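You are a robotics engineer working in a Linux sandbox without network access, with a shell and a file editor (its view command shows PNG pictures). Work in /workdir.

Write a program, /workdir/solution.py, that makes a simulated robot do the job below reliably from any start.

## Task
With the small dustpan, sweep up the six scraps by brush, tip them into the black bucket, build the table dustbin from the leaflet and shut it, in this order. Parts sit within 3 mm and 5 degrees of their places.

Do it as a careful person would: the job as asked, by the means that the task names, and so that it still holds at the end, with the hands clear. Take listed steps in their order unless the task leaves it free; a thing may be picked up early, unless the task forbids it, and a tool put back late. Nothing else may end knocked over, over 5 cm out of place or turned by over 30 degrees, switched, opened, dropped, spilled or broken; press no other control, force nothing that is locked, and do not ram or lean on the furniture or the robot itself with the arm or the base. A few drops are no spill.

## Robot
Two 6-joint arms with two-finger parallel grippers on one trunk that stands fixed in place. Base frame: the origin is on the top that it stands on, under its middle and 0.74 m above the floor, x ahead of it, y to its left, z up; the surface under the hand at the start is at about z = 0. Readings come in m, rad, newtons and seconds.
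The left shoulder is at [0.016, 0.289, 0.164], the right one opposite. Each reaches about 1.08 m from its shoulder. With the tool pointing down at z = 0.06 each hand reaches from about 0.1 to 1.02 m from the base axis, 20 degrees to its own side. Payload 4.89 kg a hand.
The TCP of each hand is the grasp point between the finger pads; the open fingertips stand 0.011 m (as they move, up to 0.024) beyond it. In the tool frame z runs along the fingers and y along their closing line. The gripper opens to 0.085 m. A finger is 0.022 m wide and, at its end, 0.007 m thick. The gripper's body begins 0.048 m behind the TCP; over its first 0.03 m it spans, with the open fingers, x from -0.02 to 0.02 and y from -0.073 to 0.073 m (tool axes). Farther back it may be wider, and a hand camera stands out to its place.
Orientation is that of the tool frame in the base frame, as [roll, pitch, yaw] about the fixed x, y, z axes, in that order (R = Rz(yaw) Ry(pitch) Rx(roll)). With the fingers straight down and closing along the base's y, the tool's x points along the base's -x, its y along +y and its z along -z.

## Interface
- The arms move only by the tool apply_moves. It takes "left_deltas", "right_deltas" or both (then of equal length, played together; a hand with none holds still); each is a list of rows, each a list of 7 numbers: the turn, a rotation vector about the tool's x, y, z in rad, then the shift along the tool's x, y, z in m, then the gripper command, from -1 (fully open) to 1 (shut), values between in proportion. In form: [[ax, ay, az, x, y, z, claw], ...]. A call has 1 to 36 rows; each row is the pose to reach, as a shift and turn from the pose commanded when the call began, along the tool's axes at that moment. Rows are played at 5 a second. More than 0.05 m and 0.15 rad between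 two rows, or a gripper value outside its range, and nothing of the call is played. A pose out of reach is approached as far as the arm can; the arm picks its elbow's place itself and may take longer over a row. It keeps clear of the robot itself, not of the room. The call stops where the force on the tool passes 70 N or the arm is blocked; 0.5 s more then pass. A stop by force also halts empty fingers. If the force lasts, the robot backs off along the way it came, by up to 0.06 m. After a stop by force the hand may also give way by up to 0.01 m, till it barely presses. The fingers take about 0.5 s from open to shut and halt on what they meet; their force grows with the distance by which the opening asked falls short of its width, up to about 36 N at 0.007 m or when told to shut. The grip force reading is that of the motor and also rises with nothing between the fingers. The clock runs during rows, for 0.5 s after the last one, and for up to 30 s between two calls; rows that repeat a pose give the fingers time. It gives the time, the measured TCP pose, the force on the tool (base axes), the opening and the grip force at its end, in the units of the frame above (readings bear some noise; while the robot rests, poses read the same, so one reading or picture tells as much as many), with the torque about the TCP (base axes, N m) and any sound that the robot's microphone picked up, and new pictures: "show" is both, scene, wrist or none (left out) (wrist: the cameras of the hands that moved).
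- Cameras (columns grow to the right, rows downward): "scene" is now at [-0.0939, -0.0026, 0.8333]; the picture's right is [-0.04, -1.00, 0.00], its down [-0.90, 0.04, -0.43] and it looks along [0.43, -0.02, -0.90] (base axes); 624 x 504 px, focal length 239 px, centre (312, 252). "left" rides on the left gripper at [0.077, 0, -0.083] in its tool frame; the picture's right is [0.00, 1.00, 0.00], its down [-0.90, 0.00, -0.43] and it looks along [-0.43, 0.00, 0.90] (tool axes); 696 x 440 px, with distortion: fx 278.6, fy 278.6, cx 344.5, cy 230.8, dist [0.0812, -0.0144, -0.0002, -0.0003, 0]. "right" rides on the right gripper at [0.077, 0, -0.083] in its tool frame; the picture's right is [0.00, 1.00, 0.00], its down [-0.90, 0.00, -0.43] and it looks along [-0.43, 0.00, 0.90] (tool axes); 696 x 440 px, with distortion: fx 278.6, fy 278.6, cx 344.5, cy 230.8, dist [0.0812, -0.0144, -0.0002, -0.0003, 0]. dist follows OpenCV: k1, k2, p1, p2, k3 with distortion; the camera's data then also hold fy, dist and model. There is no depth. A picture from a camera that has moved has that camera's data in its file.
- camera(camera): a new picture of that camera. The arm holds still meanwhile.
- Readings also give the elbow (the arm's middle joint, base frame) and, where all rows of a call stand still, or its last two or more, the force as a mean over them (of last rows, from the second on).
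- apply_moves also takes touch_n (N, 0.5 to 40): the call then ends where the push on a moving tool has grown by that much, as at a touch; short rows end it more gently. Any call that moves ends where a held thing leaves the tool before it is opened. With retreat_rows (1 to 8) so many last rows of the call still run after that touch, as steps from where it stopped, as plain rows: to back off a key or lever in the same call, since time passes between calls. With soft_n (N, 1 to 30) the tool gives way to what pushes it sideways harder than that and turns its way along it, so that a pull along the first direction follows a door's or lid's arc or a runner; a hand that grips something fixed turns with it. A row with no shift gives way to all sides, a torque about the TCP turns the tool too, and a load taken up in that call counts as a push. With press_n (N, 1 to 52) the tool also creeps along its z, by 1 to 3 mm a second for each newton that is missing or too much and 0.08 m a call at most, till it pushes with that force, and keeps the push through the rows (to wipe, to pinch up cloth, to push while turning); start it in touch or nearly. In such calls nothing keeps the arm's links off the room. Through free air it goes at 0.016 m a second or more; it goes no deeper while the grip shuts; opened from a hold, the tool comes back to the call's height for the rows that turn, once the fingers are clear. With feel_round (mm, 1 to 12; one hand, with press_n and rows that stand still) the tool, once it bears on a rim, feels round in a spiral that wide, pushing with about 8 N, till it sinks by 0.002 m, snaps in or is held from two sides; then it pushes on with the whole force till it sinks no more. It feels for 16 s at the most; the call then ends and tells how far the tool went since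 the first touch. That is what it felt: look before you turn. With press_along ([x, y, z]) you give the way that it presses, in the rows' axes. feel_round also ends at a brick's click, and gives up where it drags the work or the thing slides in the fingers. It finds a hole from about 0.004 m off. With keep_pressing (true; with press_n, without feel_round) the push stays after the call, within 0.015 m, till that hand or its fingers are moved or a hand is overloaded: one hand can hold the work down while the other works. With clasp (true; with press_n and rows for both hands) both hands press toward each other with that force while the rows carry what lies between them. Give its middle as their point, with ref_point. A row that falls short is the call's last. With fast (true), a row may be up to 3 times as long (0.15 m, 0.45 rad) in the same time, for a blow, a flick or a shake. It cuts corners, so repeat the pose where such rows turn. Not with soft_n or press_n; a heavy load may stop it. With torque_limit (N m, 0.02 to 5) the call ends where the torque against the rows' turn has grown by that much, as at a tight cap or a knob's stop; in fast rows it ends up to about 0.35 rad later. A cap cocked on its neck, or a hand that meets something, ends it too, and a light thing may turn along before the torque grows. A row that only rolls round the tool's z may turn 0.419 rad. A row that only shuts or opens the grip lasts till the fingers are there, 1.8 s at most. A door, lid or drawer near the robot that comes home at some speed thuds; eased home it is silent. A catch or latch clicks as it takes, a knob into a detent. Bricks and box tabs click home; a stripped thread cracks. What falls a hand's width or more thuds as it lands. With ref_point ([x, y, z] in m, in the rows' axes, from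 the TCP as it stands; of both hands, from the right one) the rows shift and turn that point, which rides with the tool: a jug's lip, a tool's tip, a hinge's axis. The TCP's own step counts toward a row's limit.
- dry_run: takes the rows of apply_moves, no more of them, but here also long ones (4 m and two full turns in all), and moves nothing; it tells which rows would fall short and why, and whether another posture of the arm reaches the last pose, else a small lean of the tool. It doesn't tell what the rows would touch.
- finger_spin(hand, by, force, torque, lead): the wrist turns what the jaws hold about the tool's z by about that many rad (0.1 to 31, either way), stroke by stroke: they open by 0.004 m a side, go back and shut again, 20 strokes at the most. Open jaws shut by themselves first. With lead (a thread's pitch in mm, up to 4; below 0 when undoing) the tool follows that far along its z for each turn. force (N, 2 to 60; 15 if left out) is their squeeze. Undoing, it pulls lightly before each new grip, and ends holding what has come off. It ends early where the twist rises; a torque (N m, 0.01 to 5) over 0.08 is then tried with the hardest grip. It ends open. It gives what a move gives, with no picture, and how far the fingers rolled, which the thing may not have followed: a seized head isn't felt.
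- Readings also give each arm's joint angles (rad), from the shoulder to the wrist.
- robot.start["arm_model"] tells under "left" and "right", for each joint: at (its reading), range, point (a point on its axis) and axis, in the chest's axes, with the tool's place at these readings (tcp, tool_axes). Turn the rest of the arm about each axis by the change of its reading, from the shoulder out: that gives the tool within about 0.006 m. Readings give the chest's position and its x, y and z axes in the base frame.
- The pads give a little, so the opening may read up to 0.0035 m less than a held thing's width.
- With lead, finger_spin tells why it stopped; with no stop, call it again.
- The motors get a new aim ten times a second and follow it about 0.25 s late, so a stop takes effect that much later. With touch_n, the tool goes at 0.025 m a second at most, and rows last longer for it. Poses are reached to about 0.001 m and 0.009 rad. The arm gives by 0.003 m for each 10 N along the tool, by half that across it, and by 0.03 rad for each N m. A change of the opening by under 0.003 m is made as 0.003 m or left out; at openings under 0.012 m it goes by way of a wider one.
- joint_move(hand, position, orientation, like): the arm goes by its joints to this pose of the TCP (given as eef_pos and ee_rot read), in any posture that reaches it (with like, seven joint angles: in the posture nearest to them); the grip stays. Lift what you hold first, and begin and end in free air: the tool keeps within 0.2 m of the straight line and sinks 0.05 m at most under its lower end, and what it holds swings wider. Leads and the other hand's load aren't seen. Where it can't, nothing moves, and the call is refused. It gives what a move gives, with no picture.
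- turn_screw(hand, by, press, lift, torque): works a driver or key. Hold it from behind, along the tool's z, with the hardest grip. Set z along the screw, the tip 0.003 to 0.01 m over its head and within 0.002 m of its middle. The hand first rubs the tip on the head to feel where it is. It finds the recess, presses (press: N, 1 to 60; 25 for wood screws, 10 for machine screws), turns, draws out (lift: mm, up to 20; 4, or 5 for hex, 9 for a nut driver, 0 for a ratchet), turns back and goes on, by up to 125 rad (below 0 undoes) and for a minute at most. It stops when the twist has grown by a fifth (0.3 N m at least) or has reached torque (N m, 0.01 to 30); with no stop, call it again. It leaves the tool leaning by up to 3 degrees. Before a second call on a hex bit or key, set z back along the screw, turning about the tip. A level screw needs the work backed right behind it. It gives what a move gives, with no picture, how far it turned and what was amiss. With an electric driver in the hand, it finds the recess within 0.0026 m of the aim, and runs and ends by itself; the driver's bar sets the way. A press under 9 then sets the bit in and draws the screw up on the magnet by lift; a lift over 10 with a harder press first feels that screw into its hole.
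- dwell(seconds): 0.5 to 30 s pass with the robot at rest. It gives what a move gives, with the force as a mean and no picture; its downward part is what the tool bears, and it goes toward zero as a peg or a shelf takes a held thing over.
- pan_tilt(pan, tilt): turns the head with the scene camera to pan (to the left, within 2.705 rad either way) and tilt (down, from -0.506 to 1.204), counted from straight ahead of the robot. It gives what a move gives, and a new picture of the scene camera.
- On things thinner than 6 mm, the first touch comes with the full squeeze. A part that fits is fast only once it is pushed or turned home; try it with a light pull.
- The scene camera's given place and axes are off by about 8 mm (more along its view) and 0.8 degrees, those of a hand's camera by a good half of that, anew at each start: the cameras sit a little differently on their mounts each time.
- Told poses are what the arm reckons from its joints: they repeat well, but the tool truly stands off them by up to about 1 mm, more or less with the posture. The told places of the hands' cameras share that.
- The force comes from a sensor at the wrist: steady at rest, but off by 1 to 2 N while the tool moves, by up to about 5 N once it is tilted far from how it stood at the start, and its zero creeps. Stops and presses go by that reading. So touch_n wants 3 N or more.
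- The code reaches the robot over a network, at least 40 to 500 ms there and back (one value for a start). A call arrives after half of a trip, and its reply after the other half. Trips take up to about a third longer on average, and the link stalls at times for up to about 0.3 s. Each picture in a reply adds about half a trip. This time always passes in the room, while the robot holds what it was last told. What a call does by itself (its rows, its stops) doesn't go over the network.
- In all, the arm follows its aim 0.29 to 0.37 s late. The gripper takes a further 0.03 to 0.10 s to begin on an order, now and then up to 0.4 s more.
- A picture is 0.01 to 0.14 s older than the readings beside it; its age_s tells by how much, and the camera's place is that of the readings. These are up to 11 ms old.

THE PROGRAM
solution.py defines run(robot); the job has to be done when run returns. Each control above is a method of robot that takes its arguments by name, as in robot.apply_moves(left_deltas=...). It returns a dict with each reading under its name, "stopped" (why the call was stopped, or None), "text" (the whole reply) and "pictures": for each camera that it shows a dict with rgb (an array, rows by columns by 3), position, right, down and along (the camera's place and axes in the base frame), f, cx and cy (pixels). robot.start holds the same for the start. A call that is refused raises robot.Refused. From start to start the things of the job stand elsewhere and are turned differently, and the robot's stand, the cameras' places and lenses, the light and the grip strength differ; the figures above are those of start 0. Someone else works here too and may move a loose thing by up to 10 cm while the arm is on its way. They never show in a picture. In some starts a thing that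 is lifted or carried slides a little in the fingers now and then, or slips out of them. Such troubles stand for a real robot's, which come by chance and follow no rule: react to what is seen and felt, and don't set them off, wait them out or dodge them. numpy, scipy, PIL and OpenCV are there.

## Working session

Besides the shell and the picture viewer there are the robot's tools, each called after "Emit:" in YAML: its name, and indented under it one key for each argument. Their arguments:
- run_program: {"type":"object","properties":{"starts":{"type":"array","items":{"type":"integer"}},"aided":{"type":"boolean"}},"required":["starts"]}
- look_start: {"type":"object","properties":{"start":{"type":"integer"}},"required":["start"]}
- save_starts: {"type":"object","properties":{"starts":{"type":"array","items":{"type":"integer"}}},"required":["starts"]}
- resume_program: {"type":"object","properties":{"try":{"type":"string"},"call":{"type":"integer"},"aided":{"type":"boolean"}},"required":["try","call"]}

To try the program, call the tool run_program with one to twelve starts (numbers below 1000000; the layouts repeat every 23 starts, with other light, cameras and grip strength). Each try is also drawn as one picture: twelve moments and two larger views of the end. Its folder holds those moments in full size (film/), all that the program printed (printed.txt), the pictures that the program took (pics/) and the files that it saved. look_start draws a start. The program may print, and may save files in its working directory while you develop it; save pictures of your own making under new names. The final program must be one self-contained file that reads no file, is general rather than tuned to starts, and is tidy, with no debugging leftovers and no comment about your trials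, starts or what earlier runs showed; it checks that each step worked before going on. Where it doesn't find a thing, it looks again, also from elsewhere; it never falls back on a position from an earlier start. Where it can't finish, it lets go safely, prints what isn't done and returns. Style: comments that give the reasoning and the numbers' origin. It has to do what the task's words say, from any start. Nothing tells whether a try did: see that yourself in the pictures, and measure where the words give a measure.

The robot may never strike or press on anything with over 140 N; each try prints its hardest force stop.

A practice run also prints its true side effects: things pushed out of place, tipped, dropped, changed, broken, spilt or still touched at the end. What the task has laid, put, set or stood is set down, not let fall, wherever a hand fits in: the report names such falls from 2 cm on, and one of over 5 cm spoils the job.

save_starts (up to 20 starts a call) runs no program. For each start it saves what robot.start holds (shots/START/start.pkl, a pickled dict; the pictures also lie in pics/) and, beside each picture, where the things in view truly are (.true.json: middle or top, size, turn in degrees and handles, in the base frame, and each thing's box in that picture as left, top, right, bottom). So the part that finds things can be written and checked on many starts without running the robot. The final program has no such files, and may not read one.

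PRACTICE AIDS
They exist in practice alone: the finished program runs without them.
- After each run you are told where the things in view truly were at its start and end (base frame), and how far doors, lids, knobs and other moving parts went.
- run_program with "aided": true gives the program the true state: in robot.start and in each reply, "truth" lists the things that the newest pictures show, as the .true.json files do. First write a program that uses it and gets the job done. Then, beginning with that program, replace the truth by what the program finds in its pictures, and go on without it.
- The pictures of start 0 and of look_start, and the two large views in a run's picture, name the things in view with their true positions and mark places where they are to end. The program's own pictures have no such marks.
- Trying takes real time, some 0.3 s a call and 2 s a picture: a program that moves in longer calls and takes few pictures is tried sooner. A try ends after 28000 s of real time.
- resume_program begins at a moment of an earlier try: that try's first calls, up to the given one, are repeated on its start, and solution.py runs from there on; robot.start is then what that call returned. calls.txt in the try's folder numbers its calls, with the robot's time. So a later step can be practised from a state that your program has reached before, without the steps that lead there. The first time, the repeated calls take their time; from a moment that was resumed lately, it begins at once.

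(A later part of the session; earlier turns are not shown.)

```bash
cd /workdir && ls && wc -l src/*.py && cat dev/cfg.json && ls dev runs | head -120
```

```text
build.py
dev
layouts.py
lg
pics
plotlay.py
runs
shots
solution.py
src
src_048
src_055
src_056
start0
   119 src/10_geometry.py
   153 src/20_body.py
   107 src/30_rig.py
   113 src/40_shapes.py
    62 src/41_parts.py
   273 src/50_sight.py
    43 src/52_calibration.py
   273 src/54_search.py
    86 src/56_grasps.py
   222 src/60_mover.py
   200 src/62_watcher.py
   541 src/64_handler.py
   304 src/70_sweep.py
   260 src/80_build.py
    25 src/90_run.py
  2781 total
{"cap":6000,"inject":{"hoop":0.7,"bucket":0.5,"collar":0.4,"shell":0.4,"roll":0.15,"pod":0.3,"plinth":0.1,"hook":0.15,"comb":0.2,"label":0.15}}
dev:
all.sh
ba.py
base0.py
bound.pkl
cal
cal0.pkl
cam0.py
cfg.json
col.py
crop.py
d1.py
d1b.py
d2.py
d3.py
do.py
dry1.py
dry2.py
dry3.py
e1.py
e2.py
e3.py
e4.py
e5.py
e_drop.py
e_dry.py
e_hull.py
e_jam.py
ed.py
fake.py
fallv.py
fitself.py
fitself2.py
fitself3.py
fl.py
h1.py
h2.py
h3.py
h4.py
h5.py
kin0.py
lib.py
litv.py
lk.py
meas.py
mem.txt
mont.py
o3
o7
out
ov.py
panv.py
panv2.py
pl.py
plot.py
pp.py
queue.json
r.sh
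s1.py
s2.py
s3.py
s4.py
s5.py
scr.py
show.py
siftcal.py
sitv.py
sl.py
sl2.py
sl3.py
sl4.py
sl5.py
st.py
sv.py
t1.py
t2.py
t3.py
t4.py
t5.py
taps.py
tint.py
tune.py
tune2.py
why.py
x_a.py
x_lab.py
x_log.py
x_survey.py

runs:
002_start1
004_start0
005_start0
006_start0
007_start2
008_start0
008_start1
008_start10
008_start11
008_start2
008_start3
008_start4
008_start5
008_start6
008_start7
008_start8
008_start9
009_start12
009_start13
009_start14
009_start15
009_start16
009_start17
009_start18
009_start19
009_start20
009_start21
009_start22
010_start0
011_start0
```

```bash
cd /workdir && cat src/64_handler.py
```

```text
# ---------------------------------------------------------------------------------------
# Taking things up and putting them down.
# ---------------------------------------------------------------------------------------

# The poses that a thing is to go through, whether it is let go at the last one, and a cost.
Track = collections.namedtuple("Track", "poses lets_go cost")
Way = collections.namedtuple("Way", "cost hand grasp track")
BACK = 0.07          # from how far a hand comes along its fingers, and looks first
LETTING_GO = 0.007   # by how much the fingers open to let go
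HOVER = 0.025        # how far over its seat's rim a thing waits while the hand looks
DETOUR = 2.0         # the cost of setting a thing down on the way, to take it anew
# A held thing as it was last made sure of: its pose in the tool frame, its traced edges, and which way was down.
Seen = collections.namedtuple("Seen", "hold trace down")
# Doubts about a held thing, with y along the closing line and z pointing down: as it is gripped
# and still stands, and while it stays so in the fingers.
GRIPPED, STILL = (0.001, 0.0005, 0.0002, 0.003, 0.003, 0.015), (0.0003, 0.0005, 0.0003, 0.02, 0.02, 0.005)
# A thing that slides goes some 4 mm downward; a large one droops as well. With z pointing down:
# how far to suppose it gone, and the doubt about that.
SLID, DROOPED = (0.003, (0.0005, 0.0005, 0.002, 0.04, 0.03, 0.02)), (0.0015, (0.001, 0.0007, 0.003, 0.05, 0.06, 0.02))
# After a miss a thing is tried a little aside and turned: first along the tool's x, where a picture errs most.
ASIDE = np.array([(0, 0, 0), (1, 0, 0), (-1, 0, 0), (0, 1, 0), (0, -1, 0),
                  (1, 1, 1), (-1, -1, -1), (1, -1, -1), (-1, 1, 1)]) * (1.3 * MM, 1.3 * MM, 0.7 * DEG)


def lowering(goal, entry=0.0, cost=0.0):
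    """The track straight down to a goal, for a thing that meets its seat this far above it."""
    return Track([shift(z=height) @ goal for height in (entry + HOVER, entry / 2 + 0.008, 0)], True, cost)


class Handler(Watcher):
    """Chooses hand and grasp for each purpose. Where none will do, it first clears away what
    is in the way, or sets the thing down elsewhere to take it anew."""

    def __init__(self, robot):
        super().__init__(robot)
        self.reserved = {}      # places that must stay free, as lists of twins of things
        self.grasp = {hand: None for hand in HANDS}
        self.seen = {hand: None for hand in HANDS}
        self.origin = {hand: None for hand in HANDS}      # where a hand's load was taken from
        self.goal = {hand: None for hand in HANDS}        # and where it is to go
        self.toppled = set()    # things that have been found on their sides
        self.homes = {}         # where the tools stood before the robot took them

    def costs(self, thing, hand, grasps, track, coming=False):
        """What it costs to hold a thing by each of these grasps along a track; infinite where
        the robot has no room. A hand that is coming is opened wider than one that lets go."""
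        if not grasps:
            return np.zeros(0)
        poses, widths, openings = (np.array(column) for column in list(zip(*grasps))[:3])
        trials = [(pose, 0, widths) for pose in track.poses]
        if track.lets_go:
            trials = [(track.poses[-1], back, openings if coming else widths + LETTING_GO)
                      for back in (0, 0.012, 0.035, BACK)] + trials
        least, alive, things = np.full(len(grasps), 0.005), np.arange(len(grasps)), self.others(thing)
        for pose, back, _ in trials:
            alive = alive[joints(hand, pose @ poses[alive] @ shift(z=-back))[1] > 0] if len(alive) else alive
        for pose, back, gaps in trials:
            if len(alive):
                tools = pose @ poses[alive] @ shift(z=-back)
                # The low shoulder must also keep off the thing itself.
                centres, radii = arm_balls(hand, tools, joints(hand, tools)[0])
                own = distance_to([thing.twin(pose)], centres[:, LOWER_ARM], 0.09) - radii[LOWER_ARM] - 0.015
                slack = np.minimum(self.slack(hand, tools, gaps[alive], things, WORK).min(1), own.min(1))
                least[alive] = np.minimum(least[alive], slack)
                alive = alive[slack > 0]
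        tools = track.poses[-1] @ poses[alive]
        costs = np.full(len(grasps), np.inf)
        costs[alive] = (track.cost + 0.8 * lean_of(tools) ** 2 + 80 * (0.005 - least[alive])
                        + norm(tools[:, :3, 3] - SHOULDER * MIRROR[hand]) ** 2)
        return costs

    def holds(self, thing, tracks, coming=False):
        """For each empty hand, the grasps that suit one of the tracks."""
        found = {}
        for hand in HANDS:
            grasps = [] if self.load[hand] else grasps_of(thing.name)
            costs = np.min([self.costs(thing, hand, grasps, track, coming) for track in tracks], 0)
            found[hand] = [grasps[i] for i in np.flatnonzero(np.isfinite(costs))]
        return found

    def ways(self, thing, tracks, whim=0.0):
        """The ways to take a thing from where it is along one of the tracks, the best first.
        With a whim, chance has a say, so that a way that failed is not tried over and over."""
        ways = []
        for hand, grasps in self.holds(thing, [lowering(thing.pose)], coming=True).items():
            taking = self.costs(thing, hand, grasps, lowering(thing.pose), coming=True) + [grasp.cost for grasp in grasps]
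            for track in tracks if grasps else ():
                costs = taking + self.costs(thing, hand, grasps, track) + whim * RANDOM.random(len(grasps))
                ways += [Way(costs[i], hand, grasps[i], track) for i in np.argsort(costs)[:3] if np.isfinite(costs[i])]
        return sorted(ways, key=lambda way: way.cost)

    def has_room(self, thing, hand, grasp, track):
        """Whether the other arm can keep out of the way while a hand takes a thing along a track."""
        load = apply(inverse(thing.pose @ grasp.pose), thing.points())
        busy = thinned(figure(hand, np.array(track.poses) @ grasp.pose, grasp.opening, load))
        return not self.in_the_way(OTHER[hand], busy) or bool(self.parkings(OTHER[hand], busy))

    def best_way(self, thing, tracks, whim=0.0):
        """The best way for which there is room, and a route from the thing to the track; or None."""
        here = lowering(thing.pose)
        for way in self.ways(thing, tracks, whim)[:8]:
            _, hand, grasp, track = way
            if self.has_room(thing, hand, grasp, track) and self.has_room(thing, hand, grasp, here) and self.route(
                    hand, here.poses[0] @ grasp.pose, track.poses[0] @ grasp.pose, grasp.width, self.others(thing),
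                    apply(inverse(thing.pose @ grasp.pose), thing.points())):
                return way
        return None

    def effort(self, thing, tracks):
        """The cost of taking a thing along one of the tracks, if need be after a detour."""
        if way := self.best_way(thing, tracks):
            return way.cost
        for hand, track in itertools.product(HANDS, tracks):
            costs = self.costs(thing, hand, grasps_of(thing.name), track)
            if np.isfinite(costs.min()) and self.has_room(thing, hand, grasps_of(thing.name)[costs.argmin()], track):
                return 1 + DETOUR + costs.min()
        return np.inf

    @contextlib.contextmanager
    def supposing(self, moved=(), gone=()):
        """For planning: some things stand at other poses for the time being, and some are gone."""
        things, poses = self.things, [(thing, thing.pose.copy()) for thing, _ in moved]
        self.things = self.others(*gone)
        try:
            for thing, pose in moved:
                thing.put(pose)
            yield
        finally:
            self.things = things
            for thing, pose in poses:
                thing.put(pose)

    def blockers(self, thing, test):
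        """The fewest loose things that have to go for a test to succeed; none, if that would not help."""
        found = sorted((other for other in self.others(thing) if other.loose), key=lambda other: -other.shape.radius)
        for other in [None] + found:
            fewer = [blocker for blocker in found if blocker is not other]
            with self.supposing(gone=fewer):
                if test():
                    found = fewer
                elif other is None:
                    return []
        return found

    def free_places(self, thing, rests=None, near=None, count=8):
        """Poses, the best first, in which a thing would stand well clear of the others and of the
        places kept free: so many for each of its rests and eight headings."""
        cell, near = 0.01, thing.middle() if near is None else near
        spots = np.moveaxis(np.mgrid[-0.1:0.8:cell, -0.75:0.75:cell, 0:1][..., 0], 0, -1)
        room = np.minimum(-outside(*(np.abs(apply(inverse(self.table.pose), spots)[..., :2]) - (0.38, 0.62)).transpose(2, 0, 1)),
                          from_feet(spots) - 0.06)
        for other in self.in_sight(thing) + [twin for twins in self.reserved.values() for twin in twins]:
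            # A hand needs more room beside a tall thing.
            room = np.minimum(room, other.room(spots) - 0.2 * min(other.shape.high[2], 0.15))
        # Close to an arm's base, only the other arm can reach a thing.
        remote = norm(spots - near) + 3 * np.maximum(0.2 - from_feet(spots), 0)
        places, reach = [], math.ceil(thing.shape.radius / cell) + 1
        for rest, eighth in itertools.product(rests or [self.attitude(thing)], range(-3, 5)):
            turned = turn(z=yaw_of(thing.pose @ inverse(rest)) + eighth * math.pi / 4) @ rest
            outline = np.rint(apply(turned, thing.shape.skin)[:, 1::-1] / cell).astype("i4") + reach
            covered = cv2.fillConvexPoly(np.zeros((2 * reach + 1,) * 2, "u1"), cv2.convexHull(outline), 1)
            spare = ndimage.minimum_filter(room, footprint=covered, mode="constant")
            cost = np.where(spare > 0.008, remote + 8 * np.maximum(0.05 - spare, 0) + 0.01 * abs(eighth), np.inf)
            for _ in range(count):
                best = np.unravel_index(cost.argmin(), cost.shape)
                if np.isfinite(cost[best]):
                    places.append((cost[best], shift(*spots[best]) @ turned))
                    cost[norm(spots - spots[best]) < 0.07] = np.inf
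        return [pose for _, pose in sorted(places, key=lambda place: place[0])]

    def attitude(self, thing):
        """The thing's attitude of rest that is nearest to how it lies or hangs."""
        return max(KINDS[thing.name].rests, key=lambda rest: rest[2, :3] @ thing.pose[2, :3])

    def stage(self, thing, tracks, starts, ends, hops=3):
        """Where to set a thing down with one of the first grasps, to take it along the tracks with one
        of the second. Failing that, places from which it can be brought to such a place."""
        found, onward = [], []
        for pose in self.free_places(thing, KINDS[thing.name].rests, near=np.array([0.33, 0.3 * thing.middle()[1], 0]), count=5):
            track = lowering(pose)
            taking = min(self.costs(thing, hand, ends[hand], track, True).min(initial=np.inf) for hand in HANDS)
            if np.isfinite(taking):
                onward.append(track._replace(cost=taking))
                putting = min(self.costs(thing, hand, starts[hand], track).min(initial=np.inf) for hand in HANDS)
                if np.isfinite(putting):
                    found.append(track._replace(cost=putting + taking + norm(pose[:2, 3] - thing.pose[:2, 3])))
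            if len(found) >= 16:
                break

        def leading_on(stages, count):
            def leads_on(stage):
                with self.supposing([(thing, stage.poses[-1])]):
                    return self.best_way(thing, tracks)
            return list(itertools.islice(filter(leads_on, stages), count))

        if stages := leading_on(sorted(found, key=lambda stage: stage.cost), 4):
            return stages
        # The three best places in each attitude stand for all of them.
        attitudes = collections.defaultdict(list)
        for stage in sorted(onward, key=lambda stage: stage.cost) if hops > 1 else ():
            attitudes[tuple(stage.poses[-1][2, :3].round(1))].append(stage)
        onward = [stage for stages in attitudes.values() for stage in leading_on(stages[:8], 3)]
        return onward and self.stage(thing, onward, starts, self.holds(thing, onward), hops - 1)

    def take(self, thing, tracks, whim=0.0, depth=0):
        """Picks a thing up in a way that suits one of the tracks, and returns that way."""
        def graspable():
            return any(self.holds(thing, [lowering(thing.pose)], coming=True).values())

        for _ in range(8):
            self.stand_up(thing)
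            if thing.name in TENONS and thing not in self.inspected:
                self.inspect(thing)
            if way := self.best_way(thing, tracks, whim):
                with contextlib.suppress(NoWay):
                    self.close_on(thing, way)
                    self.glide(way.hand, shift(z=0.025) @ self.pose(way.hand), 0.15)
                    self.check_load(way.hand, self.look(way.hand))
                    return way
                whim += 0.5
                continue
            if depth > 2:
                break
            here = [lowering(thing.pose)]
            starts, ends = self.holds(thing, here, coming=True), self.holds(thing, tracks)
            if any(starts.values()) and any(ends.values()) and (stages := self.stage(thing, tracks, starts, ends)):
                self.bring(thing, stages, depth=3)
                continue
            blockers = self.blockers(thing, lambda: self.best_way(thing, tracks))
            if not blockers and not any(starts.values()) and not (blockers := self.blockers(thing, graspable)):
                self.drag(thing, graspable)
                continue
            if not blockers:
                break
            self.reserved[thing] = [thing.twin(track.poses[-1]) for track in here + tracks[:1]]
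            try:
                for blocker in blockers:
                    self.put_aside(blocker, depth + 1)
            finally:
                del self.reserved[thing]
        raise NoWay(f"no hand can take the {thing.name} as it is needed")

    def risings(self, thing):
        """Tracks that tip a thing from its side onto its foot. The foot's edge skims the table, which
        bears the weight if the pinch yields; where room is short, it slides under the thing meanwhile."""
        along = thing.pose[:3, 2] * (1, 1, 0) / norm(thing.pose[:2, 2])
        swing_up, attitude = tilt_of(thing.pose) * np.cross(along, UP), shift(*-thing.pose[:3, 3]) @ thing.pose
        tracks = [Track([shift(*(thing.middle() - part * travel * along)[:2], 0.003)
                         @ resting(thing.shape, nudge([0, 0, 0, *part * swing_up]) @ attitude) for part in np.linspace(0.15, 1, 7)],
< truncated lines 250-274 >
...aw it away from
        what is near it; if they can, to where a test succeeds."""
        things, points, options = self.others(thing), thing.points(), []
        top = points[np.argmax(points[:, 2] - 0.5 * norm(points[:, :2] - thing.middle()[:2]))]
        for heading in np.arange(0, 360, 20) * DEG if thing.lowest() < 0.02 else ():
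            steps = np.array([shift(*apply(turn(z=heading), (length, 0, 0))) for length in np.linspace(0, 0.08, 11)])
            room = np.minimum(distance_to(things, carried(steps, points), 0.06), from_feet(carried(steps, points))).min(1)
            if room.min() > min(room[0], 0.005) - 0.002:
                with self.supposing([(thing, steps[-1] @ thing.pose)]):
                    options.append((0.2 * norm(thing.middle()[:2] - (0.33, 0)) - room[-1] - bool(test()), heading, steps))
        for (_, heading, steps), lean, hand, quarter in itertools.product(
                sorted(options, key=lambda option: option[0]), np.array([0, 25, 45]) * DEG, HANDS, range(4)):
            tools = steps @ flat(*top[:2], heading, top[2]) @ turn(y=lean) @ turn(z=quarter * math.pi / 2) @ DOWN @ shift(z=-tip_reach(0))
            if not self.load[hand] and self.slack(hand, shift(z=0.003) @ tools, 0, things, WORK).min() > 0:
                with contextlib.suppress(NoWay):
                    self.grip(hand, 0)
                    self.travel(hand, shift(z=0.04) @ tools[0], then=tools)
                    self.feel(hand, shift(z=-0.008) @ tools[0], force=3)
                    self.send({hand: inverse(tools[0]) @ tools}, press_n=4, press_along=(-tools[0][2, :3]).tolist())
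                    self.glide(hand, shift(z=0.05) @ self.pose(hand))
                    thing.move(steps[-1])
                    return self.lose(thing)
        raise NoWay(f"no hand can get at the {thing.name}")

    def close_on(self, thing, way):
        """Looks at the thing from just before it, and then grips it."""
        hand, grasp = way.hand, way.grasp
        tool = thing.pose @ grasp.pose
        self.travel(hand, tool @ shift(z=-BACK), then=[tool], later=swing(hand, tool, way.track.poses[0] @ grasp.pose))
        self.grip(hand, grasp.opening)
        for _ in range(3):
            before = thing.pose.copy()
            if not self.follow_up(thing, [self.look(hand)], ON_TABLE):
                self.lose(thing)
                raise Trouble(f"the {thing.name} is not where it was")
            tool = thing.pose @ grasp.pose
            if self.slack(hand, line(tool @ shift(z=-BACK), tool, 0.01), grasp.opening, self.others(thing), WORK).min() < -0.003:
                raise Trouble(f"the {thing.name} lies too near another thing for this grasp")
            if apart(before @ grasp.pose, tool)[0] < 0.003 and apart(before, thing.pose)[1] < 0.05:
                break
            self.glide(hand, tool @ shift(z=-BACK))
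        self.glide(hand, tool @ shift(z=-0.04))
        touched = self.feel(hand, tool)
        if touched and apart(self.pose(hand), tool)[0] > 0.002:
            self.give_up_grip(hand, thing, grasp, "the fingers met something on their way to")
        # The pads give, so that the opening reads up to 3.5 mm less than the width.
        if not max(grasp.width - 0.0045, grasp.width / 3) < self.grip(hand, 0) < grasp.width + 0.003:
            self.give_up_grip(hand, thing, grasp, "the fingers did not close as they should on")
        # Closing centres the thing between the pads; across that it stays where it was.
        offset = (inverse(self.pose(hand)) @ tool)[:3, 3] * (1, 0, 1)
        if thing.name in ("pan", "brush") and thing not in self.homes:
            self.homes[thing] = thing.pose.copy()
            self.reserved[thing.name] = [thing.twin()]
        self.load[hand], self.hold[hand] = thing, shift(*offset) @ inverse(grasp.pose)
        self.grasp[hand], self.origin[hand], self.goal[hand] = grasp, thing.pose.copy(), way.track.poses[-1]
        self.dropped.pop(thing, None)
        self.note_load(hand, self.look(hand))

    def give_up_grip(self, hand, thing, grasp, reason):
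        self.grip(hand, grasp.opening)
        self.glide(hand, self.pose(hand) @ shift(z=-BACK), 0.2)
        self.lose(thing)
        raise Trouble(f"{reason} the {thing.name}")

    def gripping(self, hand):
        return self.gap(hand) > max(self.grasp[hand].width - 0.0045, self.grasp[hand].width / 3)

    def pads(self, hand, down):
        """The frame between the pads, about which a held thing turns, with its z toward this direction of the tool frame."""
        return self.pose(hand) @ shift(z=tip_reach(self.gap(hand)) - 0.006) @ turn(y=math.atan2(down[0], down[2]))

    def note_load(self, hand, view):
        """Sees how a thing sits that is gripped but still stands, so that its height is known. One
        picture tells the distance of a small thing only to some 2 mm, but a change much more finely."""
        thing, tool = self.load[hand], self.pose(hand)
        thing.put(tool @ self.hold[hand])
        if self.follow_up(thing, [view], GRIPPED, self.pads(hand, -tool[2, :3])):
            self.hold[hand] = inverse(tool) @ thing.pose
        self.seen[hand] = Seen(self.hold[hand], traced(thing, view, self.in_sight()), -tool[2, :3])

    def check_load(self, hand, view):
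        """Compares a held thing with how it was seen before. That it has slid is believed only
        if that suits the picture clearly better."""
        thing, tool, seen = self.load[hand], self.pose(hand), self.seen[hand]
        if not self.gripping(hand):
            raise Trouble(f"the {thing.name} has slipped out of the fingers")
        if len(seen.trace[0]) < 15:      # too little of it shows
            return
        down = -tool[2, :3]
        frame = self.pads(hand, down + seen.down)
        drop, doubt = DROOPED if thing.shape.radius > 0.05 else SLID
        fits = []
        for drop, doubt in ((0, STILL), (drop, np.add(doubt, (0.0005 * norm(down - seen.down), 0, 0, 0, 0, 0)))):
            thing.put(shift(*drop * frame[:3, 2]) @ tool @ seen.hold)
            fits.append((fit(thing, [view], (), doubt, frame, trace=seen.trace)[0], inverse(tool) @ thing.pose))
        slid = fits[1][0] > fits[0][0] + 0.13
        share, hold = fits[int(slid)]
        if share >= THERE:
            self.hold[hand] = hold
        thing.put(tool @ self.hold[hand])
        if share < THERE:
            raise Trouble(f"the {thing.name} is not seen in the fingers as it was gripped")
        if slid:
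            self.seen[hand] = Seen(hold, seen.trace, down)

    def sight(self, view, base):
        """The pose of the bin as a picture has it. Each fit starts anew from the pose that several
        pictures gave; that the bin has been shoved is believed only if that suits the picture clearly better."""
        fits = []
        for doubt in (ON_BIN, ON_TABLE):
            with self.supposing([(base, base.pose)]):
                fits.append((*fit(base, [view], self.in_sight(), doubt), base.pose.copy()))
        (share, count, pose), (other_share, other_count, shoved) = fits
        if other_share * min(other_count, count) > (share + 0.12) * count:
            share, pose = other_share, shoved
            base.put(shoved)
        if share < 0.75 * THERE:      # from above, many of its edges are black on black
            self.lose(base)
            raise Trouble("the bin is not where it was")
        return pose

    def aim(self, hand, poses, base):
        """Holds the thing at the first of its poses, which count from the base if there is one, by
        pictures that show both. Returns where those poses lie."""
        thing = self.load[hand]
        for _ in range(3):
            view = self.look(hand)
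            self.check_load(hand, view)
            site = self.sight(view, base) if base else np.eye(4)
            distance, angle = apart(thing.pose, site @ poses[0])
            if distance < 0.004 and angle < 0.04:
                break
            self.glide(hand, site @ poses[0] @ inverse(self.hold[hand]))
        return site @ poses

    def put(self, hand, track, base=None, guide=None):
        """Lowers the held thing along a track and lets go once it rests. With a base, the track is
        one on it, and the guide is a loose part of the base over which the thing has to go first."""
        thing, poses = self.load[hand], (inverse(base.pose) if base else np.eye(4)) @ np.array(track.poses)
        self.travel(hand, track.poses[0] @ inverse(self.hold[hand]), then=[track.poses[-1] @ inverse(self.hold[hand])])
        # A roll has its least play along the fingers' closing line, and a clip has twice the play of the others.
        for x, y, yaw in ASIDE[:, [1, 0, 2]] if thing.name == "roll" else ASIDE * (1.6 if thing.name in TENONS else 1):
            top, *_, goal = self.aim(hand, poses, base)
            rim = shift(z=-HOVER) @ top
            if guide:
                off = inverse(base.pose) @ guide.pose
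                over = rim @ inverse(poses[0]) @ flat(*off[:2, 3], wrap(yaw_of(off), math.pi)) @ poses[0]
                way = [shift(z=0.006) @ over, shift(z=-0.004) @ over, shift(z=-0.006) @ rim]
            else:
                way = [shift(z=0.006) @ rim]
            beside = shift(*apply(turn(z=yaw_of(self.pose(hand) @ DOWN)), (x, y, 0))) @ flat(*goal[:2, 3], yaw) @ shift(*-goal[:2, 3])
            tools = beside @ np.array(way + [shift(z=-0.004) @ goal, shift(z=-0.01) @ goal]) @ inverse(self.hold[hand])
            self.glide(hand, tools[0], 0.2)
            if base:      # a second, short move takes out what the first one missed
                self.glide(hand, tools[0], 0.2)
            touched = any(self.feel(hand, tool, 0.002) for tool in tools[1:])
            seated = goal[2, 3] + (min(0.004, (rim - goal)[2, 3] - 0.002) if base else 0.006)
            if seated < thing.pose[2, 3] < rim[2, 3] - 0.002:      # it has glanced off the rim
                touched = any(self.feel(hand, tool, 0.002) for tool in tools[-2:])
            if touched and thing.pose[2, 3] < seated:
                self.let_go(hand, goal)
                return
            self.glide(hand, shift(z=top[2, 3] - thing.pose[2, 3]) @ self.pose(hand), 0.2)
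        raise Trouble(f"the {thing.name} does not go down into its place")

    def let_go(self, hand, goal):
        thing, self.load[hand] = self.load[hand], None
        # Fingers that bear on something would drag it as they open.
        self.play(hand, [shift(z=0.0005) @ self.pose(hand)])
        self.grip(hand, self.grasp[hand].width + LETTING_GO)
        self.follow(hand, np.array([self.pose(hand) @ shift(z=-back) for back in (0.015, BACK)]), 0.25)
        thing.put(goal)

    def bring(self, thing, tracks, depth=0):
        """Takes a thing to a place on the table, and sees that it stands there."""
        def once(whim):
            way = self.take(thing, tracks, whim, depth)
            self.put(way.hand, way.track)
            if not self.follow_up(thing, [self.look(way.hand)], ON_TABLE):
                self.lose(thing)
                raise Trouble(f"the {thing.name} did not stay where it was put")
        self.persist(once)

    def put_aside(self, thing, depth=0):
        places = [pose for pose in self.free_places(thing, count=6) if apart(pose, thing.pose)[0] > 0.05]
        if not places:
            raise NoWay(f"there is no free place for the {thing.name}")
        self.bring(thing, [lowering(pose, cost=i / 40) for i, pose in enumerate(places[:32])], depth)

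    def persist(self, step, tries=5):
        """Repeats a step until it works, emptying the hands in between."""
        dead_ends = 0
        for attempt in range(tries):
            try:
                return step(0.25 * attempt)
            except Trouble as trouble:
                print(f"Trouble: {trouble}.")
                self.empty_hands()
                dead_ends += isinstance(trouble, NoWay)
                if attempt == tries - 1 or dead_ends == 3:
                    raise

    def empty_hands(self):
        """Sets down what the hands hold; what they have lost is to be looked for."""
        for hand in HANDS:
            thing = self.load[hand]
            if thing and self.gripping(hand):
                self.set_down(hand)
            elif thing:
                self.load[hand] = None
                settle(thing, self.in_sight(thing))
                self.dropped[thing] = [thing.pose.copy(), self.goal[hand]]
            if thing:
                self.lose(thing)

    def set_down(self, hand):
        """Lowers the held thing onto the table, if it can be where it was taken from."""
        thing, grasp = self.load[hand], self.grasp[hand]._replace(pose=inverse(self.hold[hand]))
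        origin = self.origin[hand]
        on_table = apply(origin, thing.shape.skin)[:, 2].min() < 0.003
        tracks = map(lowering, [origin] * int(on_table) + self.free_places(thing, count=20))
        for (above, _, pose), *_ in itertools.islice(
                (track for track in tracks if np.isfinite(self.costs(thing, hand, [grasp], track)[0])), 12):
            with contextlib.suppress(NoWay):
                self.travel(hand, above @ grasp.pose, then=[pose @ grasp.pose])
                self.feel(hand, shift(z=-0.01) @ pose @ grasp.pose, 0.002)
                return self.let_go(hand, pose)
        raise Stuck(f"there is no place to set the {thing.name} down")

    def put_back(self, tool):
        """Returns a tool to where it stood, if need be by way of another grasp."""
        tracks = [lowering(self.homes[tool] @ turn(z=yaw), cost=abs(yaw)) for yaw in (0, -0.2, 0.2)]
        for hand in HANDS:
            if self.load[hand] is tool:
                if np.isfinite(self.costs(tool, hand, [self.grasp[hand]], tracks[0])[0]):
                    self.put(hand, tracks[0])
                    if not self.follow_up(tool, [self.look(hand)], ON_TABLE):
                        self.lose(tool)
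                self.empty_hands()
        if tool in self.missing or not self.at_home(tool):
            self.bring(tool, tracks)

    def stow(self, tool):
        """A tool that cannot go back to its place just now can still do so at the end."""
        try:
            self.put_back(tool)
        except Trouble as trouble:
            print(f"Trouble: {trouble}.")
            self.empty_hands()

    def at_home(self, tool):
        """The task allows 5 cm and 30 degrees; half of that counts here."""
        return same_place(tool.name, tool.pose, self.homes[tool], 0.025, 15 * DEG)

    def tidy_up(self):
        for tool in self.homes:
            if not self.at_home(tool):
                self.put_back(tool)

    def stand_clear(self):
        """Ends with empty hands, well away from the work."""
        with contextlib.suppress(Trouble, Stuck):
            self.empty_hands()
        for hand in HANDS:
            with contextlib.suppress(Trouble):
                self.travel(hand, WAITING[hand])
```

```bash
cd /workdir && sed -n 244,280p src/64_handler.py; cat src/56_grasps.py src/41_parts.py
```

```text
        """Tracks that tip a thing from its side onto its foot. The foot's edge skims the table, which
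        bears the weight if the pinch yields; where room is short, it slides under the thing meanwhile."""
        along = thing.pose[:3, 2] * (1, 1, 0) / norm(thing.pose[:2, 2])
        swing_up, attitude = tilt_of(thing.pose) * np.cross(along, UP), shift(*-thing.pose[:3, 3]) @ thing.pose
        tracks = [Track([shift(*(thing.middle() - part * travel * along)[:2], 0.003)
                         @ resting(thing.shape, nudge([0, 0, 0, *part * swing_up]) @ attitude) for part in np.linspace(0.15, 1, 7)],
                        True, -3 * travel) for travel in (0.1, 0.05, 0)]
        return [track for track in tracks
                if distance_to(self.others(thing), carried(np.array(track.poses), thing.shape.skin), 0.02).min() > 0.002]

    def stand_up(self, thing):
        """Finds whatever is missing, and sets the shell or the bucket upright if it lies on its side."""
        for _ in range(5):
            self.catch_up()
            if thing.name not in ("shell", "bucket") or tilt_of(thing.pose) < 45 * DEG:
                return
            self.toppled.add(thing)
            if not (way := self.best_way(thing, self.risings(thing), 0.3)):
                self.drag(thing, lambda: self.best_way(thing, self.risings(thing)))
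                continue
            hand, before = way.hand, thing.pose.copy()
            self.close_on(thing, way)
            poses = flat(*(thing.pose @ inverse(before))[:2, 3], yaw_of(thing.pose @ inverse(before))) @ np.array(way.track.poses)
            self.follow(hand, lines([self.pose(hand), *poses @ inverse(self.hold[hand])]), 0.3)
            self.feel(hand, shift(z=-0.012) @ self.pose(hand), 0.002)
            self.let_go(hand, shift(z=-0.003) @ poses[-1])
            self.lose(thing)
        raise NoWay(f"the {thing.name} stays on its side")

    def drag(self, thing, test):
        """Where no grasp has room, the shut fingertips bear on a thing's top and draw it away from
        what is near it; if they can, to where a test succeeds."""
        things, points, options = self.others(thing), thing.points(), []
        top = points[np.argmax(points[:, 2] - 0.5 * norm(points[:, :2] - thing.middle()[:2]))]
        for heading in np.arange(0, 360, 20) * DEG if thing.lowest() < 0.02 else ():
            steps = np.array([shift(*apply(turn(z=heading), (length, 0, 0))) for length in np.linspace(0, 0.08, 11)])
            room = np.minimum(distance_to(things, carried(steps, points), 0.06), from_feet(carried(steps, points))).min(1)
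# ---------------------------------------------------------------------------------------
# Grasps.
# ---------------------------------------------------------------------------------------

# The tool's pose in the thing's frame, the width between the pads, the opening with which the
# hand comes, and a cost: 0 for a grasp as good as can be, about 1 for a poor one.
Grasp = collections.namedtuple("Grasp", "pose width opening cost")
LEANS = np.array([0, -15, 15, -30, 30, -45, 45]) * DEG


def pinches(place, heading, width, depths, leans=LEANS, cost=0.0, slant=0.0):
    """Grasps from above at a place (mm), closing along the y of a frame turned by the heading.
    The fingertips go beyond the place by one of the depths (mm, the best first), and the hand
    leans about its closing line. Slant is the lean of the pinched wall itself."""
    frame = shift(*np.array(place) * MM) @ turn(z=heading) @ turn(x=slant) @ DOWN
    return [Grasp(frame @ turn(y=lean) @ turn(z=flip) @ shift(z=depth * MM - tip_reach(width * MM)), width * MM,
                  (width + 2 * play) * MM, cost + 0.15 * rank + 0.3 * (play < 5))
            for rank, depth in enumerate(depths) for lean in leans for flip in (0, math.pi) for play in (6, 3.5)]


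def wall_pinches(wide, deep, top, width, depths, offsets=(0,), **more):
    """Pinches of each wall of a tube, whose walls' middles lie wide and deep apart. The thing's
    weight twists a pinch that is off the middle of a wall."""
    return [grasp for quarter in range(4) for offset in offsets
            for grasp in pinches(apply(turn(z=quarter * math.pi / 2), (offset, (deep, wide)[quarter % 2] / 2, top)),
                                 quarter * math.pi / 2, width, depths, cost=abs(offset) / 150 + 0.1 * (quarter % 2), **more)]


def all_round(middle, width, frame=np.eye(4), cost=0.0, depths=(7, 2, -3), offsets=(0, -4, 4)):
    """Pinches across the y of a frame, from every side: for small things, which may lie anyhow."""
    return [grasp._replace(pose=shift(*np.array(middle) * MM) @ frame @ turn(y=angle) @ grasp.pose)
            for angle in np.arange(0, 360, 15) * DEG for offset in offsets
            for grasp in pinches((offset, 0, 0), 0, width, depths, leans=(0,), cost=cost + abs(offset) / 30)]


def fitting(grasps, *things):
    """The grasps in which the hand, open or shut, presses into the things with nothing but its pads' faces."""
    poses = np.array([grasp.pose for grasp in grasps])
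    fine = np.ones(len(grasps), bool)
    for gaps, spare in (([grasp.opening for grasp in grasps], 1.5 * MM), ([grasp.width for grasp in grasps], -0.8 * MM)):
        for back in (0, 0.012, 0.03) if spare > 0 else (0,):
            room = distance_to(things, carried(poses @ shift(z=-back), hand_balls(gaps)), 0.05) - HAND[:, 5]
            fine &= room.min(1) > spare
    return list(itertools.compress(grasps, fine))


@functools.cache
def grasps_of(name):
    """The widths are those that the fingers read on the parts."""
    across_x, across_z = turn(z=math.pi / 2), turn(x=math.pi / 2)
    thing = Thing(name, KINDS[name].shape, np.eye(4))
    if name == "collar":      # by a wall and the ledge above it, beside the tenons
        return fitting(wall_pinches(123, 103, 30, 15, (20, 15), (-24, 24, -30, 30)), thing, open_lid())
    if name in TENONS:
        # On the bin a finger has no room behind the label, whose plate is wider than its body.
        # The other two can be taken by their whole length.
        middle, width, frame, cost = {"label": ((7, 0, 12), 42, np.eye(4), 0), "hook": ((8.5, 0, 15), 31, across_x, 0.5),
                                      "comb": ((7.5, 0, 15), 29, across_x, 0.5)}[name]
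        wide = all_round(middle, width, frame, cost, (7, 3) if name == "label" else (4, 0), (0,))
        thickness = 16.6 if name == "label" else 14
        return fitting(wide + all_round((0, 0, 11), 30) + all_round((thickness / 2 - 7, 0, 11), thickness, across_x, 0.4)
                       + all_round((0, 0, 11), 22, across_z, 0.2), thing)
    return fitting({
        # Between its pockets the plinth has a block, which is over its middle.
        "plinth": lambda: pinches((0, 0, 20.5), math.pi / 2, 49, (6.5, 4.5), LEANS[:5]),
        # In its pocket a roll stands out by little more than half, so it is best held by its ends.
        "roll": lambda: (all_round((0, 0, 12.5), 60, depths=(1, -2), offsets=(0,))
                         + all_round((0, 0, 12.5), 25, across_x, 0.5, depths=(5,), offsets=(0,))),
        "pod": lambda: [grasp for heading in np.arange(0, 180, 20) * DEG
                        for grasp in all_round((0, 0, 14), 28, turn(z=heading), depths=(2,), offsets=(0,))],
        # The shell's pinch takes in its flange; in the shell the bucket stands out by only 10 mm.
        "shell": lambda: wall_pinches(130.5, 110.5, 138, 6.5, (25,)),
        "bucket": lambda: wall_pinches(115, 95, 114, 3, (18, 8, 6), slant=-math.atan2(5, 114)),
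        # The hoop droops out of a pinch that takes in less than two thirds of its height.
        "hoop": lambda: wall_pinches(124.3, 104.3, 12, 4.2, (8,), (0, -20, 20), leans=LEANS[:5]),
        # Where the pan's handle is out of reach, a wall will do; the fingers stay above the scraps.
        "pan": lambda: ([grasp for y in (120, 135) for grasp in pinches((0, y, 32), math.pi / 2, 17.5, (12,), cost=(y - 120) / 100)]
                        + [grasp for x in (-53.5, 53.5) for grasp in pinches((x, 66, 35), math.pi / 2, 3, (17,), cost=3)]),
        "brush": lambda: pinches((0, 0, 42), 0, 33.5, (10, 6)),
    }[name](), thing)


def open_lid():
    return Thing("lid", LID, HINGE @ turn(x=-LID_OPEN))


# The parts, measured in close pictures. Each has its origin in the middle of its foot.
POCKET = 38.25      # from the plinth's middle to that of a roll's pocket, in mm
PLINTH = Shape([Prism(130, 110, 0, 12, corner=22), Prism(120, 100, 12, 22, corner=17, wall=4, taper=-1),
                Prism(112, 80, 12, 20.5, role="recess"), Prism(30, 30, 12, 20.5, corner=15, role="recess"),
                Prism(49, 80, 12, 20.5, role="plain")]
               + [prism for side in (-1, 1) for prism in (
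                   Prism(27.5, 62, 12, 20.5, x=side * POCKET, role="recess"),
                   Prism(112, 9, 12, 20.5, y=side * 35.5, role="plain"), Prism(4, 80, 12, 20.5, x=side * 54, role="plain"))])
LYING = shift(z=0.0127) @ turn(x=math.pi / 2)
ROLL = Shape([Prism(25.6, 25.6, -half, half, corner=12.8, frame=LYING) for half in (30, 12.1)], step=0.002)     # with its band
POD = Shape([Prism(28, 28, 0.5, 23.4, corner=14, taper=0.5)], step=0.002)
SHELL = Shape([Prism(130, 110, 0, 138, corner=22, wall=3), Prism(137, 117, 124, 128, corner=25, wall=4),
               Prism(126, 106, 30, 34, corner=20, wall=12)], step=0.006)
BUCKET = Shape([Prism(118, 98, 0, 114, corner=17, wall=3, taper=5), Prism(106, 86, 0, 3, corner=10, role="plain"),
                Prism(104, 84, 0, 3, corner=9, role="recess")], step=0.006)
HOOP = Shape([Prism(128.5, 108.5, 0, 12, corner=22, wall=4.2)])
# The collar's hinge is on its +y side. The tenons are named after the clips that go on them,
# as the leaflet's view from the front has them; a clip's +x points away from the bin.
TENONS = {"hook": flat(-0.084, 0, math.pi), "comb": flat(0.084, 0, 0), "label": flat(0, -0.076, -math.pi / 2)}
COLLAR = Shape([Prism(138, 118, 0, 26, corner=25, wall=3), Prism(134, 114, 26, 30, corner=23, wall=13, taper=-2)]
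               + [Prism(26, 35, 2, 5, x=-4, frame=frame) for frame in TENONS.values()]
               + [Prism(3.5, 16, 5, 20.5, taper=-1, frame=frame) for frame in TENONS.values()]
               + [Prism(12, 8, 30, 36, x=x, y=54, role="plain") for x in (-36, 36)])
HINGE = shift(0, 0.054, 0.032)
LID_OPEN = 95.5 * DEG
LID = Shape([Prism(124, 101, -2, 1, y=-52.5, corner=18), Prism(36, 18, -2, 1, y=-112)], step=0.006)
CLIP = [Prism(14, 30, 0, 22), Prism(8.5, 20, -1, 0, frame=turn(x=math.pi), role="recess")]     # with its slot
COMB = Shape(CLIP + [Prism(15, 2.8, 13.5, 21.5, x=14.5, y=y) for y in np.linspace(-13.5, 13.5, 6)], step=0.002)
HOOK = Shape(CLIP + [Prism(17, 5, 13.5, 17, x=15.5, y=y) for y in (-11, 11)]
             + [Prism(4, 5, 17, 24, x=22, y=y) for y in (-11, 11)], step=0.002)
LABEL = Shape(CLIP + [Prism(2.6, 42, 2, 22, x=8.3)], [[(-7, -15, 16.5), (-7, 15, 16.5)]], step=0.002)
# The dustpan's origin is the middle of its lip, and its handle points along +y.
SLOPE = shift(0, 0.055, 0.034) @ turn(x=math.atan2(28, 52))
PAN = Shape([Prism(110, 81, 0, 3, y=60.5, role="plain"), Prism(110, 3, 0, 40, y=99.5, role="plain"),
             Prism(110, 20, -0.5, 0, y=10.5, frame=turn(x=0.14), role="plain"), Prism(17.5, 68, 25.5, 38, y=135, corner=2)]
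            + [prism for x in (-53.5, 53.5) for prism in (
                Prism(3, 46, 0, 35, x=x, y=78, role="plain"), Prism(3, 27, 0, 20, x=x, y=42, role="plain"),
                Prism(3, 57, -6, 0, x=x, y=-28.5, frame=SLOPE, role="plain"))],
            mirrored([(0, 0, 0), (55, 0, 0), (55, 101, 0), (0, 101, 0)])
            + mirrored([(55, 3, 6), (55, 55, 34), (55, 101, 40), (0, 101, 40)])
            + mirrored([(52, 3, 6), (52, 55, 34), (52, 98, 40), (0, 98, 40)])
            + mirrored([(0, 20, 3), (52, 20, 3), (52, 98, 3), (0, 98, 3)])
            + mirrored([(55, 101, 0), (55, 101, 40)]))
BRUSH = Shape([Prism(84, 33.5, 31, 51.5, corner=4), Prism(77, 28, 0, 31, taper=1)], step=0.003)
SCRAP = Shape([Prism(22, 22, 0, 13, corner=11)])
# The table has walls 15 mm behind its far and left edges; the arms keep off as if they stood at the edges.
TABLE, WALLS = (Shape([Prism(800, 1300, -20, 0, role="recess"), Prism(200, 1600, 0, 1000, x=500 + behind, role="plain"),
                       Prism(1200, 200, 0, 1000, y=750 + behind, role="plain")], step=0.012) for behind in (15, 0))
# The leaflet stands like a tent, with its printed side toward -x.
LEAFLET = Shape([Prism(20, 420, -280, 0, x=side * -10, frame=shift(z=0.265) @ turn(y=-side * 0.345), role="plain")
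                 for side in (-1, 1)] + [Prism(204, 440, -3, -2, role="plain")],
                [[(-96, -210, 0), (-96, 210, 0), (0, 210, 265), (0, -210, 265), (-96, -210, 0)]], step=0.008)


def gripper_shape(gap):
    """What the hand's own camera sees of the fingers: the pads and the links behind them."""
    tip, face = tip_reach(gap) / MM, gap / 2 / MM
    return Shape([Prism(wide, deep, tip - back, tip - front, y=side * (face + off + deep / 2), role="plain")
                  for side in (-1, 1) for wide, deep, back, front, off in
                  ((23, 8.5, 39, -0.5, -0.3), (18, 12, 45, 4, 4), (30, 22, 70, 30, 3), (42, 50, 100, 42, 6))])
```

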